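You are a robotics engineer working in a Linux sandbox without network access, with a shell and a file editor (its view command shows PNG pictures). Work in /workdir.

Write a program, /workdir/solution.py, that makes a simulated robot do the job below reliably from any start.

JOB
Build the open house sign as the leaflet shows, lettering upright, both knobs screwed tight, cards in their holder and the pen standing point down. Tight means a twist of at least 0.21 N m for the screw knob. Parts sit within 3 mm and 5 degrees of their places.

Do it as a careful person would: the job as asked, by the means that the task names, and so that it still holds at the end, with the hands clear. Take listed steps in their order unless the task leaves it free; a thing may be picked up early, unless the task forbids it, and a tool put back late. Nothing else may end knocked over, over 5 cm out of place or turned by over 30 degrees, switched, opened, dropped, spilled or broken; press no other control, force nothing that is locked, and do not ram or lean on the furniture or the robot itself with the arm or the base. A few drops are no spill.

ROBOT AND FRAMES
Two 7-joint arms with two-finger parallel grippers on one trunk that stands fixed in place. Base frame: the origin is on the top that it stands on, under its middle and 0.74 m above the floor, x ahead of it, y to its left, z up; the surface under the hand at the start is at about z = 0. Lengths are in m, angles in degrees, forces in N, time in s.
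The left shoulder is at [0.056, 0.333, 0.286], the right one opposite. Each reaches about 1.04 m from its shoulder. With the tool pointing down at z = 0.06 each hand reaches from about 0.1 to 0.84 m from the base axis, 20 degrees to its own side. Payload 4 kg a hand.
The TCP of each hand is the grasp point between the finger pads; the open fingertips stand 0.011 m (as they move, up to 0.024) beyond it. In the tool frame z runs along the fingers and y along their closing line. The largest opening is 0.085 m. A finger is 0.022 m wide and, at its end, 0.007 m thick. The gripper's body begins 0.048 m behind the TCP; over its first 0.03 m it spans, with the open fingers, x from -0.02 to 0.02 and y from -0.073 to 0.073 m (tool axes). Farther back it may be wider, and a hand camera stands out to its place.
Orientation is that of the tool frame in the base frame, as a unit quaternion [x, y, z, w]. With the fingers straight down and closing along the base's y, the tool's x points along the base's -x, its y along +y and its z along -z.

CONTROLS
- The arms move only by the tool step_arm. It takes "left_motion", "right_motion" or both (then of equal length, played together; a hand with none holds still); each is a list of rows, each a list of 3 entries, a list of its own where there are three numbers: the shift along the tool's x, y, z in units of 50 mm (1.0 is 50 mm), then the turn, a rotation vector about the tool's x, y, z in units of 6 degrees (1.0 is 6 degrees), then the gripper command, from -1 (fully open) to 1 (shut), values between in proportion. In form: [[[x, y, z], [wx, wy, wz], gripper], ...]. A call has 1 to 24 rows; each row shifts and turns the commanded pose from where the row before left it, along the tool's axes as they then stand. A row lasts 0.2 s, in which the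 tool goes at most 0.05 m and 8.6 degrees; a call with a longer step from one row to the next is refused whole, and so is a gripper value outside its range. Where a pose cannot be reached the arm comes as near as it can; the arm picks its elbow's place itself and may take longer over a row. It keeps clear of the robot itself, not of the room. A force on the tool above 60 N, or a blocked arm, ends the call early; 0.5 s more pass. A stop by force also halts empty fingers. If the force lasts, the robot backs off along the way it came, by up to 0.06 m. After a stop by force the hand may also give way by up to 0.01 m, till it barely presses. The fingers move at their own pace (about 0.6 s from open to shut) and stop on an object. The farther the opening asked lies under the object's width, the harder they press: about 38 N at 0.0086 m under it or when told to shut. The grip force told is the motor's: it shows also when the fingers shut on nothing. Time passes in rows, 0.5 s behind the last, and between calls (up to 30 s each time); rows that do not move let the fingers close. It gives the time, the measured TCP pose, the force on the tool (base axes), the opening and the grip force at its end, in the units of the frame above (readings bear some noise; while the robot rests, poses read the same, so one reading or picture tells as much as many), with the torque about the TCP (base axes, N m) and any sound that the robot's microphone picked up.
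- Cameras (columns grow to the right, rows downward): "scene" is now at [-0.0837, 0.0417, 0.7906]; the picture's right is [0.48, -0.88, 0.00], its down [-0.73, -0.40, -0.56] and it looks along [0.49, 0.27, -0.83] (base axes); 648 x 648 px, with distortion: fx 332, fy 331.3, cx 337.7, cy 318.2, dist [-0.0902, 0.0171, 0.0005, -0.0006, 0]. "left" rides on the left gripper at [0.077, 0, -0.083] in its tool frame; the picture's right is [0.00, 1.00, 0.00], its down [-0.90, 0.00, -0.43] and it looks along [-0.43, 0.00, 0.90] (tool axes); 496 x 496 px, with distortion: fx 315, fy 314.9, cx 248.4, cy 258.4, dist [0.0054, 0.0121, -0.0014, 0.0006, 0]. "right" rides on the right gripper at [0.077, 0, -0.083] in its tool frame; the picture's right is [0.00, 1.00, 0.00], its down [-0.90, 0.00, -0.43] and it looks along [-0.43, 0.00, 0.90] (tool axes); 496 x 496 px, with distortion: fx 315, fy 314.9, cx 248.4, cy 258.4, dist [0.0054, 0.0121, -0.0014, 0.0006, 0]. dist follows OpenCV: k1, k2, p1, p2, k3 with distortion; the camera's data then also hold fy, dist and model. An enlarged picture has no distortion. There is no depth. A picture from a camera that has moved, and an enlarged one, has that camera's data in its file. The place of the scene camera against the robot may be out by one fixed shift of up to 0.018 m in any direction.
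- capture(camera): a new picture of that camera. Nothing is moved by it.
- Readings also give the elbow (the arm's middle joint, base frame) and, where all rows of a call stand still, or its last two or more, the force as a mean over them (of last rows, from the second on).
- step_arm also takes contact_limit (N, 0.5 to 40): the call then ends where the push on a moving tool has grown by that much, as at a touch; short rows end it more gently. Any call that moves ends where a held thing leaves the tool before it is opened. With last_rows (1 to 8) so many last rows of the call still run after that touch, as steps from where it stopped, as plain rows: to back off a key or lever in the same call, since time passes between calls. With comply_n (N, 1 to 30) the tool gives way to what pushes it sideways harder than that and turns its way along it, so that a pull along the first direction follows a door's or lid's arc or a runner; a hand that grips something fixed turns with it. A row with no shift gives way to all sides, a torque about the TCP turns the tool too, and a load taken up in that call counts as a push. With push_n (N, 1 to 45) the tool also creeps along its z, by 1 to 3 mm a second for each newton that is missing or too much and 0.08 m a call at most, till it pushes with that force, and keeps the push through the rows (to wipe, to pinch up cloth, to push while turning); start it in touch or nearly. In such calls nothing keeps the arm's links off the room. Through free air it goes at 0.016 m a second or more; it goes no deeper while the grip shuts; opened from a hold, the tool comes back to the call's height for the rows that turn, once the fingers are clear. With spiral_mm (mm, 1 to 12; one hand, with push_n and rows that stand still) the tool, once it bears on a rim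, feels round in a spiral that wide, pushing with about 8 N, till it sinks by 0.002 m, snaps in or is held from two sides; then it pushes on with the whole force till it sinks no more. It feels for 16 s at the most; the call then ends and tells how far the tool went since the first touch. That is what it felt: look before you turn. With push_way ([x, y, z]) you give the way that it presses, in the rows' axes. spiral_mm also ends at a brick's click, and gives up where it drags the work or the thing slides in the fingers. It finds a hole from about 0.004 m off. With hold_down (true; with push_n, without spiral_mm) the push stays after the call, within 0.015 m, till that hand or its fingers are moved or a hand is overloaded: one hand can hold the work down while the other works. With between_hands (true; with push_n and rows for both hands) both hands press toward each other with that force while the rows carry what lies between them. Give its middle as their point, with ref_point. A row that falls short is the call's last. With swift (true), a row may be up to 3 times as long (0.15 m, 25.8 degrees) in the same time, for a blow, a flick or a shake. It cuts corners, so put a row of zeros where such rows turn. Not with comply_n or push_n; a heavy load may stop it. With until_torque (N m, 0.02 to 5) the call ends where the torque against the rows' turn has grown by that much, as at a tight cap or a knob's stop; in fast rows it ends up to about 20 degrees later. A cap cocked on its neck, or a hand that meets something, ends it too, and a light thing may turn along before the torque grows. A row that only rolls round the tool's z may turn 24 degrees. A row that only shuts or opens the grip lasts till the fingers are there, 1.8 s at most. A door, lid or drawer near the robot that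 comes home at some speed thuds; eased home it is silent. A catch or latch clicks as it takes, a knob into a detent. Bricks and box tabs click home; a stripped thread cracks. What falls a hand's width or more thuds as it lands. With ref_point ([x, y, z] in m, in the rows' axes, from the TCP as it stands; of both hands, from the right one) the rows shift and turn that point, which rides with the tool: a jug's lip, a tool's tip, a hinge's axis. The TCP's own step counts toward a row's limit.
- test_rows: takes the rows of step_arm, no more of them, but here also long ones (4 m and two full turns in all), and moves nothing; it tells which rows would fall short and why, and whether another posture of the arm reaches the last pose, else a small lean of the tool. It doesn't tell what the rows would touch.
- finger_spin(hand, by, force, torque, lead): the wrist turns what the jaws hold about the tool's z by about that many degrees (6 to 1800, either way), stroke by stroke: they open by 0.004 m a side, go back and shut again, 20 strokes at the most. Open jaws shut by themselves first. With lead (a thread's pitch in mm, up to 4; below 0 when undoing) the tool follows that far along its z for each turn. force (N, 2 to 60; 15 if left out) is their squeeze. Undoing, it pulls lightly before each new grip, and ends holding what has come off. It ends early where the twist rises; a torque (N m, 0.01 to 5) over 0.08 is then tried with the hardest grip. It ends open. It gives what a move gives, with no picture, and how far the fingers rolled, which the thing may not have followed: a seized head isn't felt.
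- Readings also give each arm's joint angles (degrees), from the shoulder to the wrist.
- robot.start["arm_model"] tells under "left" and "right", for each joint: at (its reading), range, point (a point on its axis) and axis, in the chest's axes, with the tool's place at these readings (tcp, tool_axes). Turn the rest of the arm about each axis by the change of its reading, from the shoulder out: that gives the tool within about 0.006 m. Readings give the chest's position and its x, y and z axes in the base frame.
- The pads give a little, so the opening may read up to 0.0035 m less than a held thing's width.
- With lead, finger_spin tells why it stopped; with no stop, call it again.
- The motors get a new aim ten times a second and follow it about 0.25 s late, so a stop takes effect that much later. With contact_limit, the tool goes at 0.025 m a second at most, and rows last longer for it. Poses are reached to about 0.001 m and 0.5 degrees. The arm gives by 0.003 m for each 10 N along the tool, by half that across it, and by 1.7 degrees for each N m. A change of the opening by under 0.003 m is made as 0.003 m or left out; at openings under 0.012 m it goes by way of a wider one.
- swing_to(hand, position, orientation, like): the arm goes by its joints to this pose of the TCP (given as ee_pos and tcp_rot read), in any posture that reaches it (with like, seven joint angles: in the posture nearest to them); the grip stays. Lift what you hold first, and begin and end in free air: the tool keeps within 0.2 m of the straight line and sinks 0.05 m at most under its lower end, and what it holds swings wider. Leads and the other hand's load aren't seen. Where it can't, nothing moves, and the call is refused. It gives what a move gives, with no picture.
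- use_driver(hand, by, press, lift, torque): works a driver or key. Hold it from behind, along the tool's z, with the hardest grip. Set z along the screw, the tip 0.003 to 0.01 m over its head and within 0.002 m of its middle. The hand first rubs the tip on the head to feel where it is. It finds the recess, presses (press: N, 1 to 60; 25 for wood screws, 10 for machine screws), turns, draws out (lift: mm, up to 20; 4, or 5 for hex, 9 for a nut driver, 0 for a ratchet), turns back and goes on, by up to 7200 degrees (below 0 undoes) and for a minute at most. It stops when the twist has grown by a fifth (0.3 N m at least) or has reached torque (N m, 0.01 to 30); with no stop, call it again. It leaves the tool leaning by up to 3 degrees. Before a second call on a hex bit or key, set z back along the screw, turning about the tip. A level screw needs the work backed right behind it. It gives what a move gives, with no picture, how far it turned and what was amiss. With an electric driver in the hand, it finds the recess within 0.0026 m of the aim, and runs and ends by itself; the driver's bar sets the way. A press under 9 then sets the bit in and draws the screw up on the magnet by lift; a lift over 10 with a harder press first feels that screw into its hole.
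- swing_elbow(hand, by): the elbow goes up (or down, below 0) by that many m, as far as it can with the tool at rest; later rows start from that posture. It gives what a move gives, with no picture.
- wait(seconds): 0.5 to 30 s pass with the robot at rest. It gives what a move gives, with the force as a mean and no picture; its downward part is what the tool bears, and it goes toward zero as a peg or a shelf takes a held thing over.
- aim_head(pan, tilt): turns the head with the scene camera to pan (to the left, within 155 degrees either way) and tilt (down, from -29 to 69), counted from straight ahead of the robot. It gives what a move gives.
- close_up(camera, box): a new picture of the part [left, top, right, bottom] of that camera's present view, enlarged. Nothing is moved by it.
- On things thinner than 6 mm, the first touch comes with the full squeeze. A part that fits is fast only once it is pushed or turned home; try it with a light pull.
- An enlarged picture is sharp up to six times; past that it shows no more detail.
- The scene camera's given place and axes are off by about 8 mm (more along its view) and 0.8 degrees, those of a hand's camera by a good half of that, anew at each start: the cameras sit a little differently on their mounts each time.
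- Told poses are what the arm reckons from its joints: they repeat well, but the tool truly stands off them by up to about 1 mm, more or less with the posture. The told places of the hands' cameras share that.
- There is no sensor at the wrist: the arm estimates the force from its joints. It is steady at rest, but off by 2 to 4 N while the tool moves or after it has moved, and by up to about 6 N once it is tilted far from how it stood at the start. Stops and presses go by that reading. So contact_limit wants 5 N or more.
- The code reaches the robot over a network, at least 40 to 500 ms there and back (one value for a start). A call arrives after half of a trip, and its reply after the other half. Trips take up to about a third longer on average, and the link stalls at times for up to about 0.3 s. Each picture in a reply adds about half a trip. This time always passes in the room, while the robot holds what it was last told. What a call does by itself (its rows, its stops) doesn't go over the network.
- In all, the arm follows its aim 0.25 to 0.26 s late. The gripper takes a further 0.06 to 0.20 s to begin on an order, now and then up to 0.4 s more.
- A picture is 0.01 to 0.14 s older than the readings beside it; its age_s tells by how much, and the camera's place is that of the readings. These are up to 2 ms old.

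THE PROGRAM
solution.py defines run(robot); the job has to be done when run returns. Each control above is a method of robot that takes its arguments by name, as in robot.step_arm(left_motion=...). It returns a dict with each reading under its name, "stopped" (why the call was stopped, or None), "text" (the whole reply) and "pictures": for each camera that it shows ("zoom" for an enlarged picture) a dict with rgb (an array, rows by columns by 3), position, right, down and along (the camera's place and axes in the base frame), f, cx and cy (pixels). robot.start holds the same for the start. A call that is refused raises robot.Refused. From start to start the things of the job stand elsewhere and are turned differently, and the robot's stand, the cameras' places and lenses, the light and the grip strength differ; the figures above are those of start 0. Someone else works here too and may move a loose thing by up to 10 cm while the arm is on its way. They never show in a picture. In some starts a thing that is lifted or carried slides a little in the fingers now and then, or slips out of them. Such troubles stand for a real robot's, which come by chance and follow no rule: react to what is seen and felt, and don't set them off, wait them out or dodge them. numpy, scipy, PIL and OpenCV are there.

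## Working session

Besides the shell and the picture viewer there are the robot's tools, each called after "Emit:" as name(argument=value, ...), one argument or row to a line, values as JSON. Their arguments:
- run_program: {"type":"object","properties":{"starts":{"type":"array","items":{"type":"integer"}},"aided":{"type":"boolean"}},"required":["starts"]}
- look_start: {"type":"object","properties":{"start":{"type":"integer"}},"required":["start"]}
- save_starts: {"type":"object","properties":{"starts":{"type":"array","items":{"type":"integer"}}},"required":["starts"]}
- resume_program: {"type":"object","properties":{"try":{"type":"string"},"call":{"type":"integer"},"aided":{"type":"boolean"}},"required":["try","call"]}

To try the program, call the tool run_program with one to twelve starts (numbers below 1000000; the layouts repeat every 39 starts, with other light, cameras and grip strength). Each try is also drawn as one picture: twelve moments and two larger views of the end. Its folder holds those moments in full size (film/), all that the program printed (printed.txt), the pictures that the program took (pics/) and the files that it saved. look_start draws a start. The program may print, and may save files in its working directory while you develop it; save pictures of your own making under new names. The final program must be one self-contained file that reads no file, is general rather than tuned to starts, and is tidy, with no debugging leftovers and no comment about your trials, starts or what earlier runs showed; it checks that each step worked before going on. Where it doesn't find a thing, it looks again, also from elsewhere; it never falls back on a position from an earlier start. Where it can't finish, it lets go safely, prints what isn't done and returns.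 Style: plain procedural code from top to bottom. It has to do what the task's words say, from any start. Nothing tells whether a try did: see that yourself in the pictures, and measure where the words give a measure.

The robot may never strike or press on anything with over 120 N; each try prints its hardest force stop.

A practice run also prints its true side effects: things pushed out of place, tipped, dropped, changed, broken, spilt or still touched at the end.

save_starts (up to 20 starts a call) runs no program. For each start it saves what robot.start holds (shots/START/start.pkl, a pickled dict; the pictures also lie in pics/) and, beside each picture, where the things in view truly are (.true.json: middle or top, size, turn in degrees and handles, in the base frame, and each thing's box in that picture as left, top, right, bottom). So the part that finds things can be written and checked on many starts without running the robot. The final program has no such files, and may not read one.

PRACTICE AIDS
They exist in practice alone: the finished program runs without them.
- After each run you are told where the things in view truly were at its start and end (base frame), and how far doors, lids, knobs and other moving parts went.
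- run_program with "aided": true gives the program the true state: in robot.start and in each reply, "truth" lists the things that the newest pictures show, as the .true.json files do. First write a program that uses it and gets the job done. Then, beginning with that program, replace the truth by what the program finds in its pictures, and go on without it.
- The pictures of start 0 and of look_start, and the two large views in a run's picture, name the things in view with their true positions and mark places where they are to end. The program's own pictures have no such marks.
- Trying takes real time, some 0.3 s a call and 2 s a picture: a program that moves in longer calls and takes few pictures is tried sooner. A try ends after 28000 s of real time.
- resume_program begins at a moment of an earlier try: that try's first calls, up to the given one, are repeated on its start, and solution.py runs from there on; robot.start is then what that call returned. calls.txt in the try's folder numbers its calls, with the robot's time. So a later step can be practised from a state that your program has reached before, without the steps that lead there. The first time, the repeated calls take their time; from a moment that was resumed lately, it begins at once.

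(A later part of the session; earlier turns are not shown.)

```bash
cd /workdir && cat src/d_parts.py src/b_fit.py
```

```text
# ---------------------------------------------------------------- the parts of the kit
# Each part's frame has z up and y along the sign, as the part stands in the finished sign.

MAT_TOP, ROOM_ROUND_MAT = 0.008, 0.225
POST_X, POST_Y, POST_HEIGHT, STUD_TOP = 0.035, 0.098, 0.148, 0.167
RECESS, PEN_HOLE = (-0.03, 0.04, -0.007), (-0.03, -0.075, -0.018)
KNOB_SHAPE = [(0.0109, 0), (0.0109, 0.0124), (0.0147, 0.016), (0.0147, 0.028), (0.0102, 0.0344), (0.005, 0.0369)]
PEN_SHAPE = [(0.0035, 0), (0.0055, 0.003), (0.0055, 0.028), (0.0055, 0.12), (0.004, 0.128)]
UPRIGHT, ON_FACE, ON_END = [np.eye(4)], [turn(Y, 90)], [turn(X, 90)]
HALF_TURNS = [np.eye(4), turn(Z, 180)]
ALL_ROUND = [turn(Z, a) for a in range(0, 360, 15)]
SKEWS = [0, 7, -7, 15, -15, 24, -24, 34, -34, 45, -45]
BLOCK_SKEWS = [(a, 0, 0.0007 * abs(a), 0.035 - 0.0005 * abs(a) if a else 1) for a in SKEWS]


def grid(*axes):
    return np.stack(np.meshgrid(*axes, indexing='ij'), -1).reshape(-1, len(axes))


def steps(first, last, step):
    return np.linspace(first, last, int(np.ceil((last - first) / step - 1e-6)) + 1)


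def skeleton(solids, spacing):
    """Points along the edges of solids."""
    points = []
    for S, half in solids:
        inner = grid(*(steps(-h, h, spacing) for h in half))
        points.append(apply(S, inner[(np.abs(inner) > half - 1e-9).sum(1) >= 2]))
    return np.vstack(points)


def face_points(S, half):
    """Points well within the faces of a solid."""
    shares = grid(*[[-1, -0.7, -0.25, 0.25, 0.7, 1]] * 3)
    return apply(S, shares[(np.abs(shares) == 1).sum(1) == 1] * half)


def ways_to_grip(lo, hi, axis, points, leans, enough, seats=((0, 0, 0),)):
    """Tool poses that close across one axis of the box lo..hi, with one of its points at one of the tool's seats.

    Gives the poses, their widths, and their pad areas on the box as a share of what is enough."""
    lo, hi, across = np.array(lo), np.array(hi), np.eye(3)[axis]
    way = -Z if axis < 2 else X
    square = frame(R=np.c_[np.cross(across, way), across, way])
    attitudes = [turn(across, a) @ square @ flip @ inv(frame(seat))
                 for a in leans for flip in HALF_TURNS for seat in seats]
    poses = np.array([shifted(T, p + across * ((lo + hi) / 2 - p)) for p in points for T in attitudes])
    width = hi[axis] - lo[axis]
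    pad = grid(steps(-0.01, 0.01, 0.002), [0], fingertip(width) - steps(0.001, 0.037, 0.002))
    spots = pad @ poses[:, :3, :3].transpose(0, 2, 1) + poses[:, None, :3, 3]
    hold = ((spots > lo) & (spots < hi)).all(2).sum(1) * 4e-6 / enough
    return poses[hold > 0.6], np.full((hold > 0.6).sum(), width), hold[hold > 0.6]


def make_kind(colour, hull, edges=None, cores=None, outline=None, grips=(), **more):
    """All that is known of a kind of part.

    hull: boxes that hold it, the main one first; cores: boxes within it; outline: the box that it looks like;
    twins: turns that leave it the same; lookalikes: turns that leave its outline nearly the same;
    lies: how it may be found; rests: how it may be put down; rack: the boxes of the rack that it comes in;
    stands: how it may be put in that rack; bare: spots between its letters that would be on letters upside down;
    groove: rows of spots beside, in and beside it; tenon: spots over that; marks: spots of another colour;
    lumps: its convex pieces; bias: how much upright poses are favoured;
    mouth: the edges by which other parts are lined up with it; sharpness: the share of its edges that can show;
    slides: shifts after which some of its edges lie on others;
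    skews: how far closing fingers may turn and tip it, how much wider they open for that, how far off its middle."""
    hull = [solid(*box) for box in hull]
    kind = dict(colour=colour, hull=hull, middle=hull[0][0][:3, 3], skin=skeleton(hull, 0.016),
                cores=hull if cores is None else [solid(*box) for box in cores],
                outline=solid(*outline) if outline else hull[0],
                edges=np.vstack(edges or [box_edges(S[:3, 3] - half, S[:3, 3] + half) for S, half in hull]),
                twins=UPRIGHT, lookalikes=UPRIGHT, lies=UPRIGHT, rests=[], rack=[], marks=[], lumps=[],
                stands=UPRIGHT, bare=[], groove=[], bias=0.0, sharpness=1.0, skews=[(0, 0, 0, 1)])
    half = kind['outline'][1]
    slides = np.outer(np.arange(0.004, max(0.45 * half.max(), 0.007), 0.004), np.eye(3)[np.argmax(half)])
    kind.update({'mouth': kind['edges'], 'slides': [0 * X, *slides, *-slides], **more})
    kind['paint'] = [(colour, face_points(*kind['outline']))] + kind['marks']
    if grips:
        poses, widths, holds = (np.concatenate(each) for each in zip(*(ways_to_grip(*grip) for grip in grips)))
        fits = clearance(poses, balls_at(widths + 0.007), hull, -1) > 0.002
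        poses, widths, holds = poses[fits], widths[fits], holds[fits]
        sights = (kind['skin'] - (poses @ MOUNT)[:, None, :3, 3]) @ (poses @ MOUNT)[:, :3, :3]
        unseen = (sights[..., 1] < -0.77 * sights[..., 2]).any(1)
        aside = norm((poses[:, :3, 3] + 0.006 * poses[:, :3, 2] - kind['middle'])[:, :2])
        kind.update(grasps=poses, widths=widths, asides=aside,
                    costs=12 * np.maximum(1 - holds, 0) ** 2 + 1.5 * unseen + (aside / 0.035) ** 2)
    return kind


def base_kind():
    body = [-0.065, -0.125, -0.026], [0.065, 0.125, 0]
    holes = [rectangle(POST_X, y, 0.0073, 0.0073) for y in (-POST_Y, POST_Y)]
    holes += [circle(*PEN_HOLE[:2], 0.006), rectangle(*RECESS[:2], 0.014, 0.051)]
    (near, right), _, (far, left), _ = holes[-1]
    cores = [(body[0], [0.065, 0.125, RECESS[2]]), (body[0], [near, 0.125, 0]), (body[0], [0.065, right, 0]),
             ([far, -0.125, -0.026], body[1]), ([-0.065, left, -0.026], body[1])]
    return make_kind('walnut', [body], [box_edges(*body)] + [rim_edges(hole, 0) for hole in holes], cores,
                     lookalikes=HALF_TURNS)


def leaflet_kind():
    kind = make_kind('white', [([-0.001, -0.21, 0], [0.001, 0.21, 0.31])], lies=[turn(Y, 31)])
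    prop = solid([-0.001, -0.21, -0.27], [0.001, 0.21, 0], frame([0, 0, 0.31]) @ turn(Y, -38))
    kind['hull'] = kind['hull'] + [prop]
    kind['skin'] = skeleton(kind['hull'], 0.05)
    return kind


def post_kind():
    body = [-0.01, -0.01, 0], [0.01, 0.01, POST_HEIGHT]
    tenon = [-0.007, -0.007, -0.018], [0.007, 0.007, 0]
    stud = [-0.004, -0.004, POST_HEIGHT], [0.004, 0.004, STUD_TOP]
    box = box_edges(*body)
    notched = (box[:, [1, 2, 4, 5]] == [0.01, POST_HEIGHT] * 2).all(1)
    notch = [(-0.01, 0.01), (-0.005, 0.01), (-0.005, 0.004), (0.005, 0.004), (0.005, 0.01), (0.01, 0.01)]
    edges = np.vstack([
        box[~notched], rim_edges(notch, POST_HEIGHT)[:-1], box_edges([-0.007, -0.007, -0.016], tenon[1]),
        unpainted(lathe_edges([(0.004, POST_HEIGHT), (0.004, STUD_TOP - 0.002), (0.003, STUD_TOP)], [2], 16)),
        [np.r_[x, 0.01, 0, x, 0.01, POST_HEIGHT - 0.01, Y, Y, 0, 0] for x in (-0.0036, 0.0036)]])
    upper, lower = np.outer([0.13, 0.115, 0.1, 0.085], Z), np.outer([0.06, 0.035, 0.012], Z)
    on_tenon = grid([0.01], [-0.003, 0.003], [-0.013, -0.009, -0.005])
    pad_ends = 3.2e-4, np.outer([0.018, 0.021, 0.0235], Z)
    ways = [(upper, range(-90, 91, 15), 5e-4), (upper, [-90, -75, -60, -45, -35, 35, 45, 60, 75, 90], *pad_ends),
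            (lower, [-110, -90, -70, 70, 90, 110], *pad_ends)]
    return make_kind('white', [body, tenon, stud], [edges],
                     [body, ([-0.0028, -0.0028, POST_HEIGHT], [0.0028, 0.0028, STUD_TOP - 0.0005])],
                     ([-0.01, -0.01, -0.016], body[1]), [(*body, axis, *way) for axis in (0, 1) for way in ways],
                     lookalikes=ALL_ROUND[::2] + [T @ turn(X, 180) for T in ALL_ROUND[::6]],
                     lies=[frame(0.002 * Z)] + ON_FACE, rests=ON_FACE,
                     tenon=np.vstack([apply(T, on_tenon) for T in ALL_ROUND[::6]]),
                     groove=[grid([-0.0072, 0, 0.0072], [0.01], steps(0.02, 0.13, 0.01)),
                             grid([-0.0075, 0, 0.0075], [0.007, 0.008, 0.009], [POST_HEIGHT])],
                     stands=ALL_ROUND[::6], mouth=edges[edges[:, [2, 5]].min(1) >= POST_HEIGHT],
                     rack=[solid([-0.014, -0.014, -0.018], [0.014, 0.014, 0])])


def panel_kind(colour, height, sunk, bare):
    """A panel goes in by its faces. One that has fallen flat is taken by its edges and stood on end in its rack."""
    body = [-0.003, -0.093, 0], [0.003, 0.093, height]
    points = grid([0], steps(-0.024, 0.024, 0.006), height + steps(-0.006, 0.015, 0.003))
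    along, steep = steps(-0.072, 0.072, 0.024), np.array([-54, -45, -36, 0, 36, 45, 54])
    grips = [(*body, 0, points, range(-24, 25, 3), 4e-4),
             (*body, 0, grid([0], along, height + np.array([0.002, 0.008, 0.011])), steep, 3e-4),
             (*body, 0, grid([0], along, [-0.002, -0.008, -0.011]), 180 + steep, 3e-4)]
    if height < WIDEST:
        corners = grid([-0.011, 0.011], [0], [fingertip(height)])
        grips.append((*body, 2, grid([-0.001, 0.001], along, [0]), [*steep, *180 + steep], 1.6e-5, corners))
    on_end = [frame([0, y, 0.093]) @ turn(X, tip) @ facing @ frame(-height / 2 * Z)
              for y in (-0.05, 0, 0.05) for tip in (90, -90) for facing in HALF_TURNS]
    front = np.c_[np.full(len(bare), -0.003), np.array(bare) / 1000]
    return make_kind(colour, [body], grips=grips, lies=UPRIGHT + ON_FACE + ON_END, stands=HALF_TURNS + on_end,
                     rests=[turn(Y, 90), turn(Y, -90)], lookalikes=[turn(Y, a) for a in (0, -25, 25, -50, 50)],
                     bare=np.vstack([front, front * [-1, -1, 1]]), rack=[solid([-0.011, -0.1, 0], [0.011, 0.1, sunk])])


def rail_kind():
    body = [-0.011, -0.118, 0], [0.011, 0.118, 0.01]
    holes = [rim_edges(circle(0, y, 0.0049), 0.01) for y in (-POST_Y, POST_Y)]
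    points = grid([0], [-0.09, -0.06, *steps(-0.024, 0.024, 0.006), 0.06, 0.09], steps(0.006, 0.027, 0.003))
    return make_kind('white', [body], [box_edges(*body)] + holes,
                     grips=[(*body, 0, points, range(-24, 1, 6), 2.2e-4)], twins=HALF_TURNS,
                     lies=[frame(0.012 * Z)] + UPRIGHT, rests=UPRIGHT, lookalikes=[np.eye(4), turn(Y, 90)],
                     rack=[solid([-0.021, y - 0.006, -0.012], [0.021, y + 0.006, 0]) for y in (-0.059, 0.059)])


def knob_kind():
    band = [-0.015, -0.0025, 0.0155], [0.015, 0.0025, 0.0285]
    seats = grid([-0.005, 0, 0.005], [0], [0.005, 0.009, 0.013, 0.017])
    rings = [np.c_[circle(0, 0, r, 12), np.full(12, z)] for r, z in KNOB_SHAPE]
    return make_kind('brass', [([-0.015, -0.015, 0], [0.015, 0.015, 0.0373])], [lathe_edges(KNOB_SHAPE, [0])],
                     [([-0.0075, -0.0075, 0], [0.0075, 0.0075, 0.034]), ([-0.01, -0.01, 0.016], [0.01, 0.01, 0.028])],
                     ([-0.0105, -0.0105, 0.005], [0.0105, 0.0105, 0.033]),
                     [(*band, 0, [0.022 * Z], steps(-180, 0, 7.5), 5.5e-5, seats),
                      ([-0.004, -0.004, 0], [0.004, 0.004, 0.037], 2, [0 * Z], [0], 9e-5, seats)],
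                     twins=ALL_ROUND, rests=UPRIGHT + ON_END, sharpness=0.75,
                     lumps=[np.vstack(rings[:2]), np.vstack(rings[1:])],
                     skews=[(a, tip, 0.0001 * np.hypot(a, tip), 1) for tip in (0, 20, -20) for a in SKEWS])


def block_grips(body):
    """Grips by the faces from above or below, and by the upper and lower edge for a block that lies on a face."""
    height, along = body[1][2], steps(-0.048, 0.048, 0.008)
    off_face = np.outer([-1, 1], body[1][0] + np.array([0.004, 0.009, 0.011, 0.013])).ravel()
    return [(*body, 0, grid([0], along, steps(height - 0.021, height + 0.009, 0.005)), steps(-75, 0, 7.5), 3.5e-4),
            (*body, 0, grid([0], along[::2], [-0.003, 0.005]), [-150, -135, -120], 3.5e-4),
            (*body, 2, grid(off_face, along, [0]), [-45, -30, 0, 30, 45, 135, 150, 180, 210, 225], 1.7e-4)]


def holder_kind():
    body = [-0.013, -0.05, 0], [0.013, 0.05, 0.028]
    return make_kind('black', [body], [box_edges(*body), rim_edges(rectangle(0, 0, 0.0081, 0.046), 0.028)],
                     grips=block_grips(body), bias=0.1, skews=BLOCK_SKEWS, twins=HALF_TURNS,
                     slides=grid([0, -0.005, 0.005], [0, -0.005, 0.005], [0]), sharpness=0.9,
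                     lies=UPRIGHT + ON_END, rests=UPRIGHT + ON_END,
                     lookalikes=[turn(Y, a) for a in (0, -12, 12, -25, 25, 90, 180, 270)])


def cards_kind():
    body = [-0.007, -0.0445, 0], [0.007, 0.0445, 0.051]
    stripe = [np.r_[side * 0.007, -0.0445, 0.047, side * 0.007, 0.0445, 0.047, side * X, side * X, 0, 0]
              for side in (-1, 1)]
    return make_kind('white or teal', [body], [box_edges(*body), stripe], grips=block_grips(body), twins=HALF_TURNS,
                     skews=BLOCK_SKEWS, lies=UPRIGHT + ON_FACE + ON_END, rests=UPRIGHT + ON_FACE + ON_END,
                     lookalikes=[np.eye(4), turn(Y, 10), turn(Y, -10), turn(X, 180)],
                     marks=[('teal', grid([-0.007, 0.007], steps(-0.04, 0.04, 0.01), [0.049]))])


def pen_kind():
    barrel = [-0.0055, -0.002, 0.03], [0.0055, 0.002, 0.118]
    return make_kind('teal', [([-0.0055, -0.0055, 0], [0.0055, 0.0055, 0.128])],
                     [unpainted(lathe_edges(PEN_SHAPE[:3], [], 24)), lathe_edges(PEN_SHAPE[2:], [2], 24)],
                     [([-0.0038, -0.0038, 0.003], [0.0038, 0.0038, 0.12])],
                     ([-0.004, -0.004, 0.028], [0.004, 0.004, 0.126]),
                     [(*barrel, 0, grid([0], [0], [0.095, 0.11]), steps(-90, 0, 7.5), 9e-5,
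                       grid([0], [0], [0.006, 0.014])),
                      (*barrel, 0, grid([0], [0], [0.065, 0.08, 0.095]), [-90, -55, -45, -35], 4e-5,
                       grid([-0.008, 0, 0.008], [0], [0.0205, 0.022]))],
                     twins=ALL_ROUND, lies=UPRIGHT + ON_END, rests=ON_END, lookalikes=[np.eye(4), turn(X, 180)],
                     rack=[solid([-0.012, -0.012, 0], [0.012, 0.012, 0.022])])


def make_kit():
    """The things of the job, in the order in which they are looked for."""
    post, knob = post_kind(), knob_kind()
    red = panel_kind('red', 0.086, 0.03, [(-62, 60), (-61, 43), (-43, 43), (5, 59)])
    green = panel_kind('green', 0.03, 0.013, [(-49, 20), (-40, 9), (-4, 15), (-3, 10), (-3, 20), (29, 9), (60, 11)])
    blue = panel_kind('blue', 0.03, 0.013, [(-58, 18), (-54, 10), (-39, 10), (-27, 15), (-24, 20), (-9, 11), (-9, 16)])
    return {'mat': make_kind('grey', [([-0.14, -0.36, 0], [0.14, 0.36, MAT_TOP])]), 'base': base_kind(),
            'leaflet': leaflet_kind(), 'red panel': red, 'green strip': green, 'blue strip': blue,
            'pen': pen_kind(), 'rail': rail_kind(), 'first post': post, 'second post': post,
            'first knob': knob, 'second knob': knob, 'holder': holder_kind(), 'cards': cards_kind()}

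# ---------------------------------------------------------------- fitting models to pictures

CROWD = 60  # more points than this on a model in one picture add little: their errors are alike


def project(view, points):
    """Pixels of points given in the camera's frame."""
    return points[..., :2] / np.maximum(points[..., 2:], 1e-3) * view['f'] + view['centre']


def pick(image, uv):
    """The nearest pixels; the rim's for points outside the picture."""
    at = np.clip(uv + 0.5, 0, np.array(image.shape[1::-1]) - 1).astype(np.int32)
    return image[at[..., 1], at[..., 0]]


def edge_points(view, model, M, screens=(), step=5.0):
    """Points on the edges that show, closer on short ones; M leads into the camera's frame.

    Also gives each point's edge, with 1 in the place for outlines wherever it is one in this view."""
    E = model['edges'].copy()
    eye = np.linalg.inv(M)[:3, 3]
    sight = unit(eye - (E[:, :3] + E[:, 3:6]) / 2)
    facing = np.array([(sight * E[:, 6:9]).sum(1), (sight * E[:, 9:12]).sum(1)])
    outline = facing.prod(0) < 0
    shown = outline | (E[:, 12] == 0) & (facing.min(0) > 0.05)
    E[:, 12] = outline
    E = E[shown & (apply(M, E[:, :3])[:, 2] > 0.02) & (apply(M, E[:, 3:6])[:, 2] > 0.02)]
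    length = np.minimum(norm(project(view, apply(M, E[:, :3])) - project(view, apply(M, E[:, 3:6]))), 4000)
    size, square = norm(E[:, :3] - E[:, 3:6]), np.abs(E[:, 6:12]).sum(1) == 2
    length *= np.where(square & (size > 0.005), np.sqrt(size.max(initial=0) / size) ** 0.8, 1)
    ends = np.cumsum(length)
    marks = np.arange(step / 2, ends[-1] if len(ends) else 0, step)
    which = np.searchsorted(ends, marks)
    E = E[which]
    points = E[:, 3:6] - ((ends[which] - marks) / length[which])[:, None] * (E[:, 3:6] - E[:, :3])
    seen = pick(view['open'], project(view, apply(M, points))) > 0
    points, E = points[seen], E[seen]
    seen = ~hidden(eye, points, model['cores'], -0.0004) & ~hidden(np.zeros(3), apply(M, points), screens, -0.0004)
    return points[seen], E[seen]


def edge_normals(view, M, points, edges):
    """The points' pixels, and the directions across their edges there, which lead out of the thing."""
    uv = project(view, apply(M, points))
    along, out = (project(view, apply(M, points + 1e-4 * unit(way))) - uv
                  for way in (edges[:, 3:6] - edges[:, :3], edges[:, 6:9] + edges[:, 9:12]))
    normal = unit(along)[:, ::-1] * [1, -1]
    return uv, np.where((normal * out).sum(1, keepdims=True) < 0, -normal, normal)


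def sample(image, uv):
    uv = uv.astype(np.float32)
    return cv2.remap(image, uv[..., 0], uv[..., 1], cv2.INTER_LINEAR, borderMode=cv2.BORDER_REPLICATE)


def nearest_edges(view, colour, edges, uv, normal, reach, scale):
    """For each point the likeliest edge across it: how far off in pixels, and how clear (0 to 1).

    An edge is likelier with the thing's colour on its inner side and, if it is an outline, not on its outer one."""
    span = int(np.ceil(reach)) + 2
    steps = np.arange(-span, span + 1)
    line = uv[:, None] + steps[None, :, None] * normal[:, None]
    side = (normal[:, ::-1] * [1, -1])[:, None]
    profile = sum(sample(view['image'], line + k * side) for k in (-2, -1, 0, 1, 2)) / 5
    slope = norm(profile[:, 2:] - profile[:, :-2])
    mid, before, after = slope[:, 1:-1], slope[:, :-2], slope[:, 2:]
    clear = mid ** 2 / (mid ** 2 + view['faint'] ** 2) * ((mid >= before) & (mid > after))
    paint = likeness(view, colour)
    inner = np.maximum(*(sample(paint, line[:, 2:-2] - k * normal[:, None]) for k in (1.5, 3)))
    outer = np.maximum(*(sample(paint, line[:, 2:-2] + k * normal[:, None]) for k in (3, 3 + 0.002 * scale)))
    suits = np.where(edges[:, 12:13] > 0, inner * (1 - 0.65 * outer), np.minimum(inner, outer))
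    suits = np.where(edges[:, 13:] > 0, suits + 0.05, 1)
    best = np.argmax(clear * suits * mid ** 0.3 * np.exp(-0.5 * (steps[2:-2] / (0.6 * reach)) ** 2), 1)
    m, b, a, clear, suits = (each[np.arange(len(uv)), best] for each in (mid, before, after, clear, suits))
    fine = np.clip(0.5 * (a - b) / np.maximum(2 * m - a - b, 1e-9), -0.5, 0.5)
    return steps[2:-2][best] + fine, clear * np.minimum(suits / 0.35, 1)


def fit(jobs, sigma, reach, step=5.0):
    """Finds the numbers x (0 give or take sigma) that lay models on their edges in pictures.

    A job is (view, model, function from x to the model's frame in the camera's, screens in the camera's frame).
    reach is how far off (m) the edges may be at first.
    Gives x and, for each job, how many edge points it has and how many of them were found."""
    sigma = np.array(sigma, float)
    x = np.zeros(len(sigma))
    free = np.flatnonzero(sigma)
    tally = np.zeros((len(jobs), 2))
    for narrowing in (1, 0.6, 0.35, 0.2, 0.1, 0.05, 0):
        marks = []
        for k, (view, model, place, screens) in enumerate(jobs):
            M = place(x)
            points, edges = edge_points(view, model, M, screens, step)
            tally[k] = 0
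            if len(points) < 4:
                continue
            uv, normal = edge_normals(view, M, points, edges)
            scale = view['f'] / np.median(apply(M, points)[:, 2])
            pixels = np.clip(reach * narrowing * scale, 2.5, 60)
            off, clear = nearest_edges(view, model['colour'], edges, uv, normal, pixels, scale)
            tally[k] = len(off), np.sum(clear * np.exp(-0.5 * (off / max(1.2, 0.0003 * scale)) ** 2))
            goal = uv + off[:, None] * normal
            marks.append((view, place, points, goal, normal, clear / (1 + len(off) / CROWD), pixels))
        for _ in range(3):
            H, g = np.eye(len(free)), -x[free] / sigma[free]
            for view, place, points, goal, normal, clear, pixels in marks:
                M = place(x)
                now = project(view, apply(M, points))
                miss = ((goal - now) * normal).sum(1)
                J = np.zeros((len(points), len(free)))
                for i, k in enumerate(free):
                    moved = place(x + 1e-3 * sigma * (np.arange(len(x)) == k))
                    if not np.array_equal(moved, M):
                        J[:, i] = ((project(view, apply(moved, points)) - now) * normal).sum(1) * 1e3
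                weight = clear / (1 + (miss / (0.3 * pixels)) ** 2) ** 2 / (0.6 * pixels) ** 2
                H += J.T @ (weight[:, None] * J)
                g += J.T @ (weight * miss)
            x[free] += np.linalg.solve(H, g) * sigma[free]
    return x, tally
```

```bash
cd /workdir && N=14 python ev.py 033_start284 "blue strip" 343
```

```text
033_284 insp 343 blue strip  ok  sh 0.86 p 0.94 n 296 e0   0.9 err [ 0.3  4.6 -0.9] tilt   2.5 yaw   -0.1  BAD 1.2s
{'name': 'blue sign strip', 'centre': [0.33, 0.391, 0.165], 'size': [0.186, 0.006, 0.03], 'yaw': -90.0, 'tilt': 0, 'foot_top_z': [0.15, 0.18]}
    (0.3303 0.3956 0.1641 yaw 89.9 tilt 2.5) sh 0.86 p 0.94 sc 1.10
    (0.3303 0.3876 0.1641 yaw 89.9 tilt 2.5) sh 0.86 p 0.93 sc 1.10
    (0.3303 0.3917 0.1645 yaw 89.9 tilt 2.4) sh 0.86 p 0.91 sc 1.10
    (0.3303 0.3916 0.1641 yaw 89.9 tilt 2.5) sh 0.85 p 0.94 sc 1.09
    (0.3303 0.3986 0.1641 yaw 89.9 tilt 2.5) sh 0.83 p 0.92 sc 1.07
    (0.3303 0.3849 0.1641 yaw 89.9 tilt 2.5) sh 0.78 p 0.98 sc 1.04
    (0.3303 0.3803 0.1642 yaw 89.9 tilt 2.5) sh 0.78 p 0.94 sc 1.03
    (0.3303 0.4034 0.1641 yaw 89.9 tilt 2.5) sh 0.77 p 0.95 sc 1.03
    (0.3303 0.4076 0.1640 yaw 89.9 tilt 2.5) sh 0.75 p 0.95 sc 1.00
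    (0.3303 0.4108 0.1641 yaw 89.9 tilt 2.5) sh 0.73 p 0.94 sc 0.98
    (0.3303 0.4199 0.1641 yaw 89.9 tilt 2.5) sh 0.67 p 0.95 sc 0.93
    (0.3298 0.3912 0.1651 yaw 90.0 tilt 0.2) sh 0.69 p 0.86 sc 0.91
    (0.3303 0.4161 0.1640 yaw 89.9 tilt 2.5) sh 0.67 p 0.88 sc 0.91
    (0.3304 0.4269 0.1640 yaw 89.9 tilt 2.5) sh 0.65 p 0.93 sc 0.90
```

View /workdir/a.png

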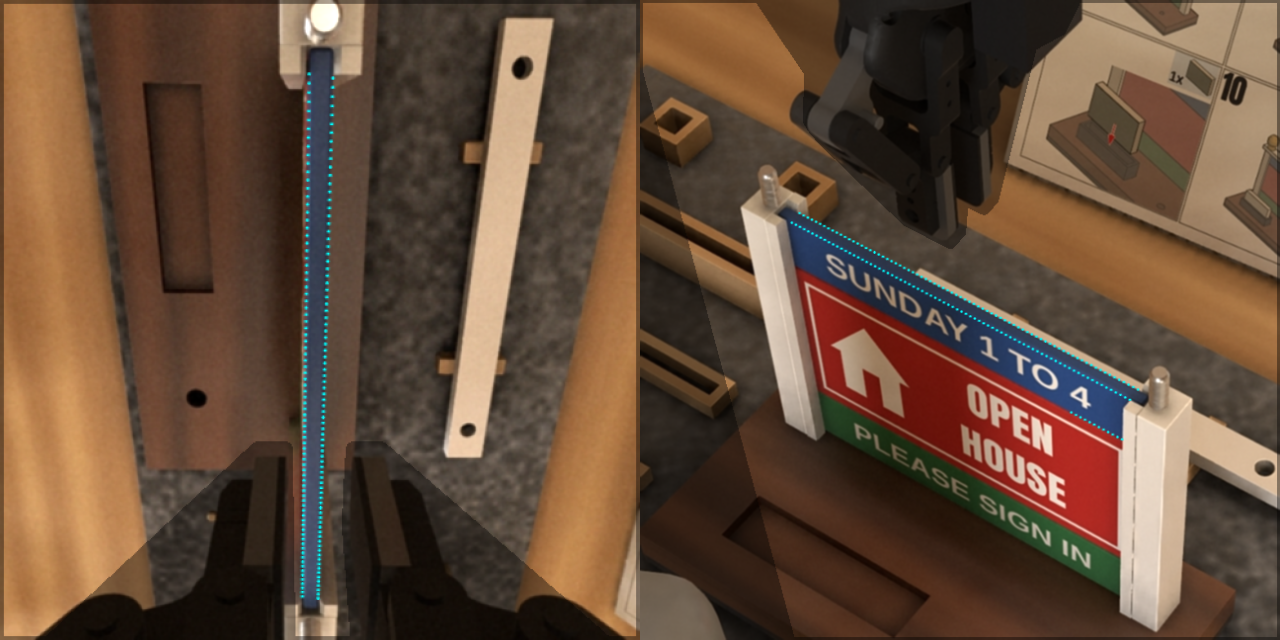

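```bash
cd /workdir && ./lq 033_start259 1 500 | cut -c1-175 | grep -v "spot\|^ *[0-9]* *[0-9.]* *fit \(mat\|base\|leaflet\)" | sed -n '1,150p'
```

```text
 15  38.6 calibrate 0.56 left [ 0.2 -0.3  0.1  0.3 -0.  -0. ] 
 15  38.6 calibrate 0.90 left [ 1.   0.1  0.9  0.3 -0.1  0. ] (0.2438 0.3877 0.0210 y90.0 t0.0)
 22  45.5 calibrate 0.84 scene [12.3 13.7 -2.5  0.2 -0.4 -0.3] (0.2438 0.3877 0.0210 y90.0 t0.0)
 31  94.1 calibrate 0.71 left [ 2.7 -0.   1.8  0.2 -0.1  0.2] (0.2443 0.3877 0.0210 y89.9 t0.0) err[-0.7 -2.3  0. ] T[y-90 t0]
 31  94.1 calibrate 0.72 left [ 2.5 -0.   1.8  0.2 -0.1  0.3] (0.2443 0.3882 0.0210 y89.8 t0.0) err[-0.7 -1.8  0. ] T[y-90 t0]
 31  94.1 calibrate 0.71 left [ 2.4 -0.   1.8  0.3 -0.1  0.3] (0.2443 0.3878 0.0210 y89.9 t0.0) err[-0.7 -2.2  0. ] T[y-90 t0]
 31  94.1 calibrate 0.76 left [ 2.7  0.1  1.4  0.3 -0.1  0.3] (0.2443 0.3879 0.0210 y89.9 t0.0) err[-0.7 -2.1  0. ] T[y-90 t0]
 31  94.1 calibrate 0.81 scene [12.7 12.2 -2.2  0.1 -0.4 -0.2] (0.2443 0.3879 0.0210 y89.9 t0.0) err[-0.7 -2.1  0. ] T[y-90 t0]
 31  94.1 calibrate 0.81 scene [12.7 11.9 -2.2  0.1 -0.4 -0.2] (0.2443 0.3879 0.0210 y89.9 t0.0) err[-0.7 -2.1  0. ] T[y-90 t0]
 39 109.3    fit cards pic 35 n 11 sh 0.68 p 0.96 (0.2970 0.0185 0.0322 y-117.7 t10.2) err[-2.  -1.5  0.2] T[y63 t10] 
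 47 133.1    fit holder pic 43 n 10 sh 0.76 p 0.55 (0.1870 0.1398 0.0228 y126.3 t0.5) err[-2.  -2.2  0.8] T[y-54 t0] 
 56 155.9    fit second knob pic 51 n 3 sh 0.67 p 0.89 (0.3138 0.1674 0.0227 y162.1 t90.0) err[-2.2 -2.6 -0.3] T[y-108 t90] 
 64 168.3    fit first knob pic 60 n 3 sh 0.73 p 0.86 (0.2182 0.2328 0.0227 y-160.8 t90.0) err[-0.8 -3.2 -0.3] T[y109 t90] 
 64 168.3 === bring first knob
 64 168.3 plan first knob cost 17.5 tool (0.221 0.225 0.038 lean 45 cam -71) grasp [-17.   -5.   18.5] w37  to [0.414, 0.084, 0.023] t90 3.7s
 67 179.1    fit first knob pic 67 n 1 sh 0.07 p 0.00 (0.2182 0.2328 0.0227 y-160.8 t90.0) err[-59.8  50.8  -0.3] T[y24 t90] 
 70 180.8    fit first knob pic 69 n 3 sh 0.67 p 0.96 (0.2737 0.1869 0.0226 y-86.5 t60.4) err[-4.3  4.9 -0.4] T[y24 t90] 
 78 191.1    fit first knob pic 74 n 3 sh 0.58 p 0.86 (0.2745 0.1818 0.0227 y113.8 t90.0) err[-3.5 -0.2 -0.3] T[y24 t90] 
 78 191.1 plan first knob cost 23.0 tool (0.268 0.186 0.040 lean 17 cam -64) grasp [ 0.  17.5 24.7] w30  to [0.414, 0.084, 0.023] t90 0.0s
 81 197.6    fit first knob pic 81 n 1 sh 0.77 p 0.88 (0.2747 0.1826 0.0227 y114.1 t90.0) err[-3.3  0.6 -0.3] T[y24 t90] 
 81 197.6 plan first knob cost 18.6 tool (0.268 0.186 0.040 lean 17 cam -64) grasp [ 0.  17.5 24.7] w30  to [0.414, 0.084, 0.023] t90 0.0s
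 85 203.8 grip 0.000 -> 0.0300 41.2
 92 213.3    fit first knob pic 91 n 1 sh 0.50 p 0.89 (0.4036 0.0663 0.0508 y-119.9 t90.2) err[-1.4 -1.7 -1.2] T[y150 t90] 
 92 213.3 load moved [-0.8 -0.   0.8  0.   0.1  0. ] host shift [0. 0. 0. 0. 0. 0.] w 0.03
 95 220.5 lowered short -0.7 feel [0. 0. 0.] off [ 0.02 -0.06] (0.402 0.063 0.040 lean 7 cam 60) F [-0.1, 1.6, 3.0]
 96 221.9 grip 0.039 -> 0.0395 0.1
100 224.8    fit first knob pic 99 n 3 sh 0.72 p 0.95 (0.3988 0.0720 0.0227 y-121.0 t90.0) err[ 0.8 -1.  -0.3] T[y150 t90] 
100 224.8 plan first knob cost 4.5 tool (0.393 0.062 0.038 lean 45 cam 59) grasp [ 0.  15.6 30.5] w30  to [0.405, 0.067, 0.008] t0 0.0s
106 236.4    fit first knob pic 106 n 1 sh 0.54 p 0.94 (0.3988 0.0724 0.0227 y-121.2 t90.0) err[ 0.8 -0.6 -0.3] T[y150 t90] 
106 236.4 plan first knob cost 0.2 tool (0.393 0.062 0.038 lean 45 cam 59) grasp [ 0.  15.6 30.5] w30  to [0.405, 0.067, 0.008] t0 0.0s
110 242.1 grip 0.000 -> 0.0300 40.6
119 255.8    fit first knob pic 118 n 1 sh 0.47 p 0.82 (0.4039 0.0666 0.0551 y-90.0 t0.5) err[-2.1  0.6  1.1] T[y72 t0] 
119 255.8 load moved [ 0.8  0.  -0.2 -0.  -0.2  0. ] host shift [0. 0. 0. 0. 0. 0.] w 0.03
123 264.4 lowered short 0.9 feel [0. 0. 0.] off [-0.2  -0.07] (0.405 0.052 0.040 lean 45 cam -90) F [3.1, -0.1, -1.8]
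124 265.5 grip 0.039 -> 0.0395 0.1
128 268.4    fit first knob pic 127 n 1 sh 0.68 p 0.90 (0.4014 0.0673 0.0267 y-88.1 t0.0) err[-4.6  0.3 -0.3] T[y72 t0] 
128 268.4 === bring second knob
128 268.4 plan second knob cost 22.0 tool (0.313 0.163 0.040 lean 30 cam -108) grasp [-17.   -5.   18.5] w37  to [0.451, -0.003, 0.015] t90 3.7s
133 281.3    fit second knob pic 133 n 1 sh 0.28 p 0.79 (0.3139 0.1673 0.0227 y162.1 t90.0) err[-2.1 -2.7 -0.3] T[y-108 t90] 
136 282.7    fit second knob pic 135 n 3 sh 0.82 p 0.69 (0.3120 0.1725 0.0227 y161.0 t90.0) err[-4.   2.5 -0.3] T[y-108 t90] 
145 294.9    fit second knob pic 141 n 3 sh 0.64 p 0.88 (0.3145 0.1673 0.0227 y163.0 t90.0) err[-1.5 -2.7 -0.3] T[y-108 t90] 
145 294.9 plan second knob cost 18.7 tool (0.313 0.163 0.040 lean 30 cam -107) grasp [-17.   -5.   18.5] w37  to [0.451, -0.003, 0.015] t90 0.0s
149 304.8    fit second knob pic 149 n 1 sh 0.26 p 0.79 (0.3145 0.1673 0.0227 y163.0 t90.0) err[-1.5 -2.7 -0.3] T[y-108 t90] 
152 306.2    fit second knob pic 151 n 3 sh 0.83 p 0.67 (0.3121 0.1729 0.0227 y162.1 t90.0) err[-3.9  2.9 -0.3] T[y-108 t90] 
161 318.5    fit second knob pic 157 n 3 sh 0.64 p 0.87 (0.3144 0.1674 0.0227 y163.1 t90.0) err[-1.6 -2.6 -0.3] T[y-108 t90] 
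161 318.5 plan second knob cost 18.7 tool (0.313 0.163 0.040 lean 30 cam -107) grasp [-17.   -5.   18.5] w37  to [0.451, -0.003, 0.015] t90 0.0s
165 328.6    fit second knob pic 165 n 1 sh 0.27 p 0.79 (0.3145 0.1673 0.0227 y163.2 t90.0) err[-1.5 -2.7 -0.3] T[y-108 t90] 
168 330.0    fit second knob pic 167 n 3 sh 0.43 p 0.73 (0.3114 0.1720 0.0227 y146.5 t90.0) err[-4.6  2.  -0.3] T[y-108 t90] 
178 344.2    fit second knob pic 174 n 3 sh 0.64 p 0.88 (0.3147 0.1674 0.0227 y163.3 t90.0) err[-1.3 -2.6 -0.3] T[y-108 t90] 
178 344.2 plan second knob cost 18.7 tool (0.314 0.163 0.040 lean 30 cam -107) grasp [-17.   -5.   18.5] w37  to [0.451, -0.003, 0.015] t90 0.0s
182 354.6    fit second knob pic 182 n 1 sh 0.30 p 0.78 (0.3147 0.1674 0.0227 y163.3 t90.0) err[-1.3 -2.6 -0.3] T[y-108 t90] 
185 355.9    fit second knob pic 184 n 3 sh 0.84 p 0.69 (0.3120 0.1724 0.0227 y160.7 t90.0) err[-4.   2.4 -0.3] T[y-108 t90] 
194 368.3    fit second knob pic 190 n 3 sh 0.66 p 0.88 (0.3141 0.1673 0.0227 y163.0 t90.0) err[-1.9 -2.7 -0.3] T[y-108 t90] 
194 368.3 plan second knob cost 18.7 tool (0.313 0.163 0.040 lean 30 cam -107) grasp [-17.   -5.   18.5] w37  to [0.451, -0.003, 0.015] t90 0.0s
198 378.7    fit second knob pic 198 n 1 sh 0.26 p 0.79 (0.3143 0.1672 0.0227 y163.0 t90.0) err[-1.7 -2.8 -0.3] T[y-108 t90] 
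201 380.1    fit second knob pic 200 n 3 sh 0.86 p 0.71 (0.3120 0.1726 0.0227 y160.7 t90.0) err[-4.   2.6 -0.3] T[y-108 t90] 
210 392.6    fit second knob pic 206 n 3 sh 0.65 p 0.87 (0.3144 0.1674 0.0227 y163.2 t90.0) err[-1.6 -2.6 -0.3] T[y-108 t90] 
210 392.6 plan second knob cost 18.7 tool (0.313 0.163 0.040 lean 30 cam -107) grasp [-17.   -5.   18.5] w37  to [0.451, -0.003, 0.015] t90 0.0s
214 403.0    fit second knob pic 214 n 1 sh 0.33 p 0.79 (0.3148 0.1673 0.0227 y163.2 t90.0) err[-1.2 -2.7 -0.3] T[y-108 t90] 
217 404.4    fit second knob pic 216 n 3 sh 0.85 p 0.71 (0.3119 0.1727 0.0227 y160.7 t90.0) err[-4.1  2.7 -0.3] T[y-108 t90] 
227 418.9    fit second knob pic 223 n 3 sh 0.62 p 0.88 (0.3144 0.1674 0.0227 y163.3 t90.0) err[-1.6 -2.6 -0.3] T[y-108 t90] 
227 418.9 TROUBLE in take : the second knob could not be measured
228 422.6 PRINT the second knob could not be measured; trying again
236 430.6    fit second knob pic 232 n 3 sh 0.75 p 0.86 (0.3138 0.1674 0.0227 y162.2 t90.0) err[-2.2 -2.6 -0.3] T[y-108 t90] 
236 430.6 plan second knob cost 23.2 tool (0.313 0.163 0.040 lean 30 cam 72) grasp [-17.   -5.   18.5] w37  to [0.336, -0.013, 0.015] t90 4.1s
241 448.5    fit second knob pic 241 n 1 sh 0.50 p 0.84 (0.3148 0.1679 0.0227 y161.9 t90.0) err[-1.2 -2.1 -0.3] T[y-108 t90] 
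241 448.5 plan second knob cost 18.4 tool (0.314 0.164 0.040 lean 30 cam 72) grasp [-17.   -5.   18.5] w37  to [0.336, -0.013, 0.015] t90 0.0s
245 454.4 grip 0.000 -> 0.0369 40.0
253 466.7    fit second knob pic 252 n 1 sh 0.66 p 0.91 (0.3540 -0.0124 0.0390 y0.2 t90.0) err[-1.   3.6 -3. ] T[y-90 t90] 
253 466.7 load moved [  7.9   0.1   9.4  -0.  -29.9   0.1] host shift [0. 0. 0. 0. 0. 0.] w 0.0369
256 474.1 lowered short -3.4 feel [0. 0. 0.] off [-0.57  0.53] (0.354 -0.008 0.033 lean 23 cam -90) F [-0.5, 0.4, -0.7]
257 475.3 grip 0.046 -> 0.0464 0.2
261 477.9    fit second knob pic 260 n 3 sh 0.35 p 0.54 (0.3537 -0.0117 0.0147 y-0.3 t90.0) err[-1.3 -2.7 -0.3] T[y90 t90] 
261 477.9 plan second knob cost 2.7 tool (0.350 -0.013 0.047 lean 17 cam -149) grasp [ 0.   2.2 38.9] w30  to [0.355, -0.013, 0.0] t0 0.2s
267 489.0    fit second knob pic 267 n 1 sh 0.37 p 0.81 (0.3557 -0.0089 0.0278 y31.2 t24.3) err[ 0.7  0.1 12.8] T[y90 t90] 
270 490.4    fit second knob pic 269 n 3 sh 0.46 p 0.70 (0.3546 -0.0097 0.0191 y29.9 t153.2) err[-0.4 -0.7  4.1] T[y90 t90] 
279 502.8    fit second knob pic 274 n 1 sh 0.39 p 0.86 (0.3555 -0.0123 0.0187 y90.7 t0.0) err[ 0.5 -3.3  3.7] T[y90 t90] 
283 507.8    fit second knob pic 282 n 1 sh 0.52 p 0.81 (0.3563 -0.0113 0.0186 y100.0 t0.0) err[ 1.3 -2.3  3.6] T[y90 t90] 
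290 515.8    fit second knob pic 286 n 3 sh 0.52 p 0.92 (0.3554 -0.0113 0.0197 y0.5 t151.6) err[ 0.4 -2.3  4.7] T[y90 t90] 
290 515.8 plan second knob cost 24.4 tool (0.368 -0.011 0.030 lean 39 cam 1) grasp [ 0.  15.7 15.5] w30  to [0.336, -0.013, 0.015] t90 3.3s
293 526.9    fit second knob pic 293 n 1 sh 0.48 p 0.91 (0.3556 -0.0112 0.0197 y0.4 t152.0) err[ 0.6 -2.2  4.7] T[y90 t90] 
296 528.3    fit second knob pic 295 n 3 sh 0.54 p 0.94 (0.3566 -0.0114 0.0175 y-0.7 t149.4) err[ 1.6 -2.4  2.5] T[y90 t90] 
296 528.3 plan second knob cost 22.2 tool (0.369 -0.012 0.028 lean 38 cam 1) grasp [ 0.  15.7 15.5] w30  to [0.336, -0.013, 0.015] t90 0.1s
300 534.9 grip 0.000 -> 0.0296 40.9
308 544.9    fit second knob pic 307 n 1 sh 0.40 p 0.79 (0.3511 -0.0120 0.0340 y-0.1 t59.7) err[-2.9  2.  -4. ] T[y154 t14] 
308 544.9 load moved [-14.8  -0.2   8.1   0.   30.1  -0. ] host shift [0. 0. 0. 0. 0. 0.] w 0.0296
312 552.8 lowered short 4.0 feel [0. 0. 0.] off [-0.13 -0.24] (0.367 -0.013 0.040 lean 8 cam 0) F [1.7, -0.1, -1.1]
313 553.9 grip 0.039 -> 0.0384 0.0
317 556.4    fit second knob pic 316 n 3 sh 0.63 p 0.96 (0.3619 -0.0164 0.0147 y-0.1 t90.0) err[-2.1 -1.4 -0.3] T[y122 t73] 
317 556.4 plan second knob cost 6.1 tool (0.374 -0.016 0.030 lean 45 cam 0) grasp [-0.  15.6 30.5] w30  to [0.435, -0.013, 0.0] t0 0.0s
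323 567.1    fit second knob pic 323 n 1 sh 0.51 p 0.84 (0.3615 -0.0170 0.0147 y0.3 t90.0) err[-2.5 -2.  -0.3] T[y122 t73] 
323 567.1 plan second knob cost 1.9 tool (0.373 -0.017 0.030 lean 45 cam 0) grasp [-0.  15.6 30.5] w30  to [0.435, -0.013, 0.0] t0 0.0s
327 573.2 grip 0.000 -> 0.0296 40.6
335 585.6    fit second knob pic 334 n 1 sh 0.74 p 0.93 (0.4325 -0.0135 0.0372 y-149.9 t20.3) err[ -1.5   2.5 -13.8] T[y-175 t15] 
335 585.6 load moved [ -2.   -0.1   6.4  -0.  -20.4  -0. ] host shift [0. 0. 0. 0. 0. 0.] w 0.0296
338 592.0 lowered short -2.7 feel [0. 0. 0.] off [-0.61  0.74] (0.416 -0.022 0.032 lean 65 cam 30) F [-2.7, 1.6, 1.4]
339 593.0 grip 0.039 -> 0.0391 0.0
343 595.7    fit second knob pic 342 n 1 sh 0.49 p 0.88 (0.4119 -0.0371 0.0186 y88.0 t0.0) err[ 3.9 -0.1  0.7] T[y66 t124] 
352 609.8    fit second knob pic 348 n 1 sh 0.42 p 0.85 (0.4064 -0.0388 0.0187 y90.8 t0.0) err[-1.6 -1.8  0.7] T[y66 t124] 
356 614.8    fit second knob pic 355 n 1 sh 0.58 p 0.89 (0.4047 -0.0381 0.0187 y95.0 t0.0) err[-3.3 -1.1  0.7] T[y66 t124] 
364 625.7    fit second knob pic 359 n 3 sh 0.47 p 0.87 (0.4067 -0.0388 0.0147 y167.1 t90.0) err[-1.3 -1.8 -3.3] T[y66 t124] 
384 662.1    fit second knob pic 379 n 3 sh 0.47 p 0.85 (0.4063 -0.0388 0.0147 y166.8 t90.0) err[-1.7 -1.8 -3.3] T[y66 t124] 
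416 726.4 TROUBLE in locate : the second knob was not found
417 728.0 PRINT the second knob was not found; trying again
439 771.0    fit second knob pic 434 n 3 sh 0.50 p 0.85 (0.4068 -0.0388 0.0147 y166.6 t90.0) err[-1.2 -1.8 -3.3] T[y66 t124] 
459 807.7    fit second knob pic 454 n 3 sh 0.47 p 0.86 (0.4068 -0.0383 0.0147 y163.8 t90.0) err[-1.2 -1.3 -3.3] T[y66 t124] 
491 872.1 TROUBLE in locate : the second knob was not found
492 873.7 PRINT Stopped: the second knob was not found. Not in place: first post, second post, green strip, red panel, blue strip, rail, first knob, second knob, holder, cards
493 874.5 END cpu 148 pics 158
```

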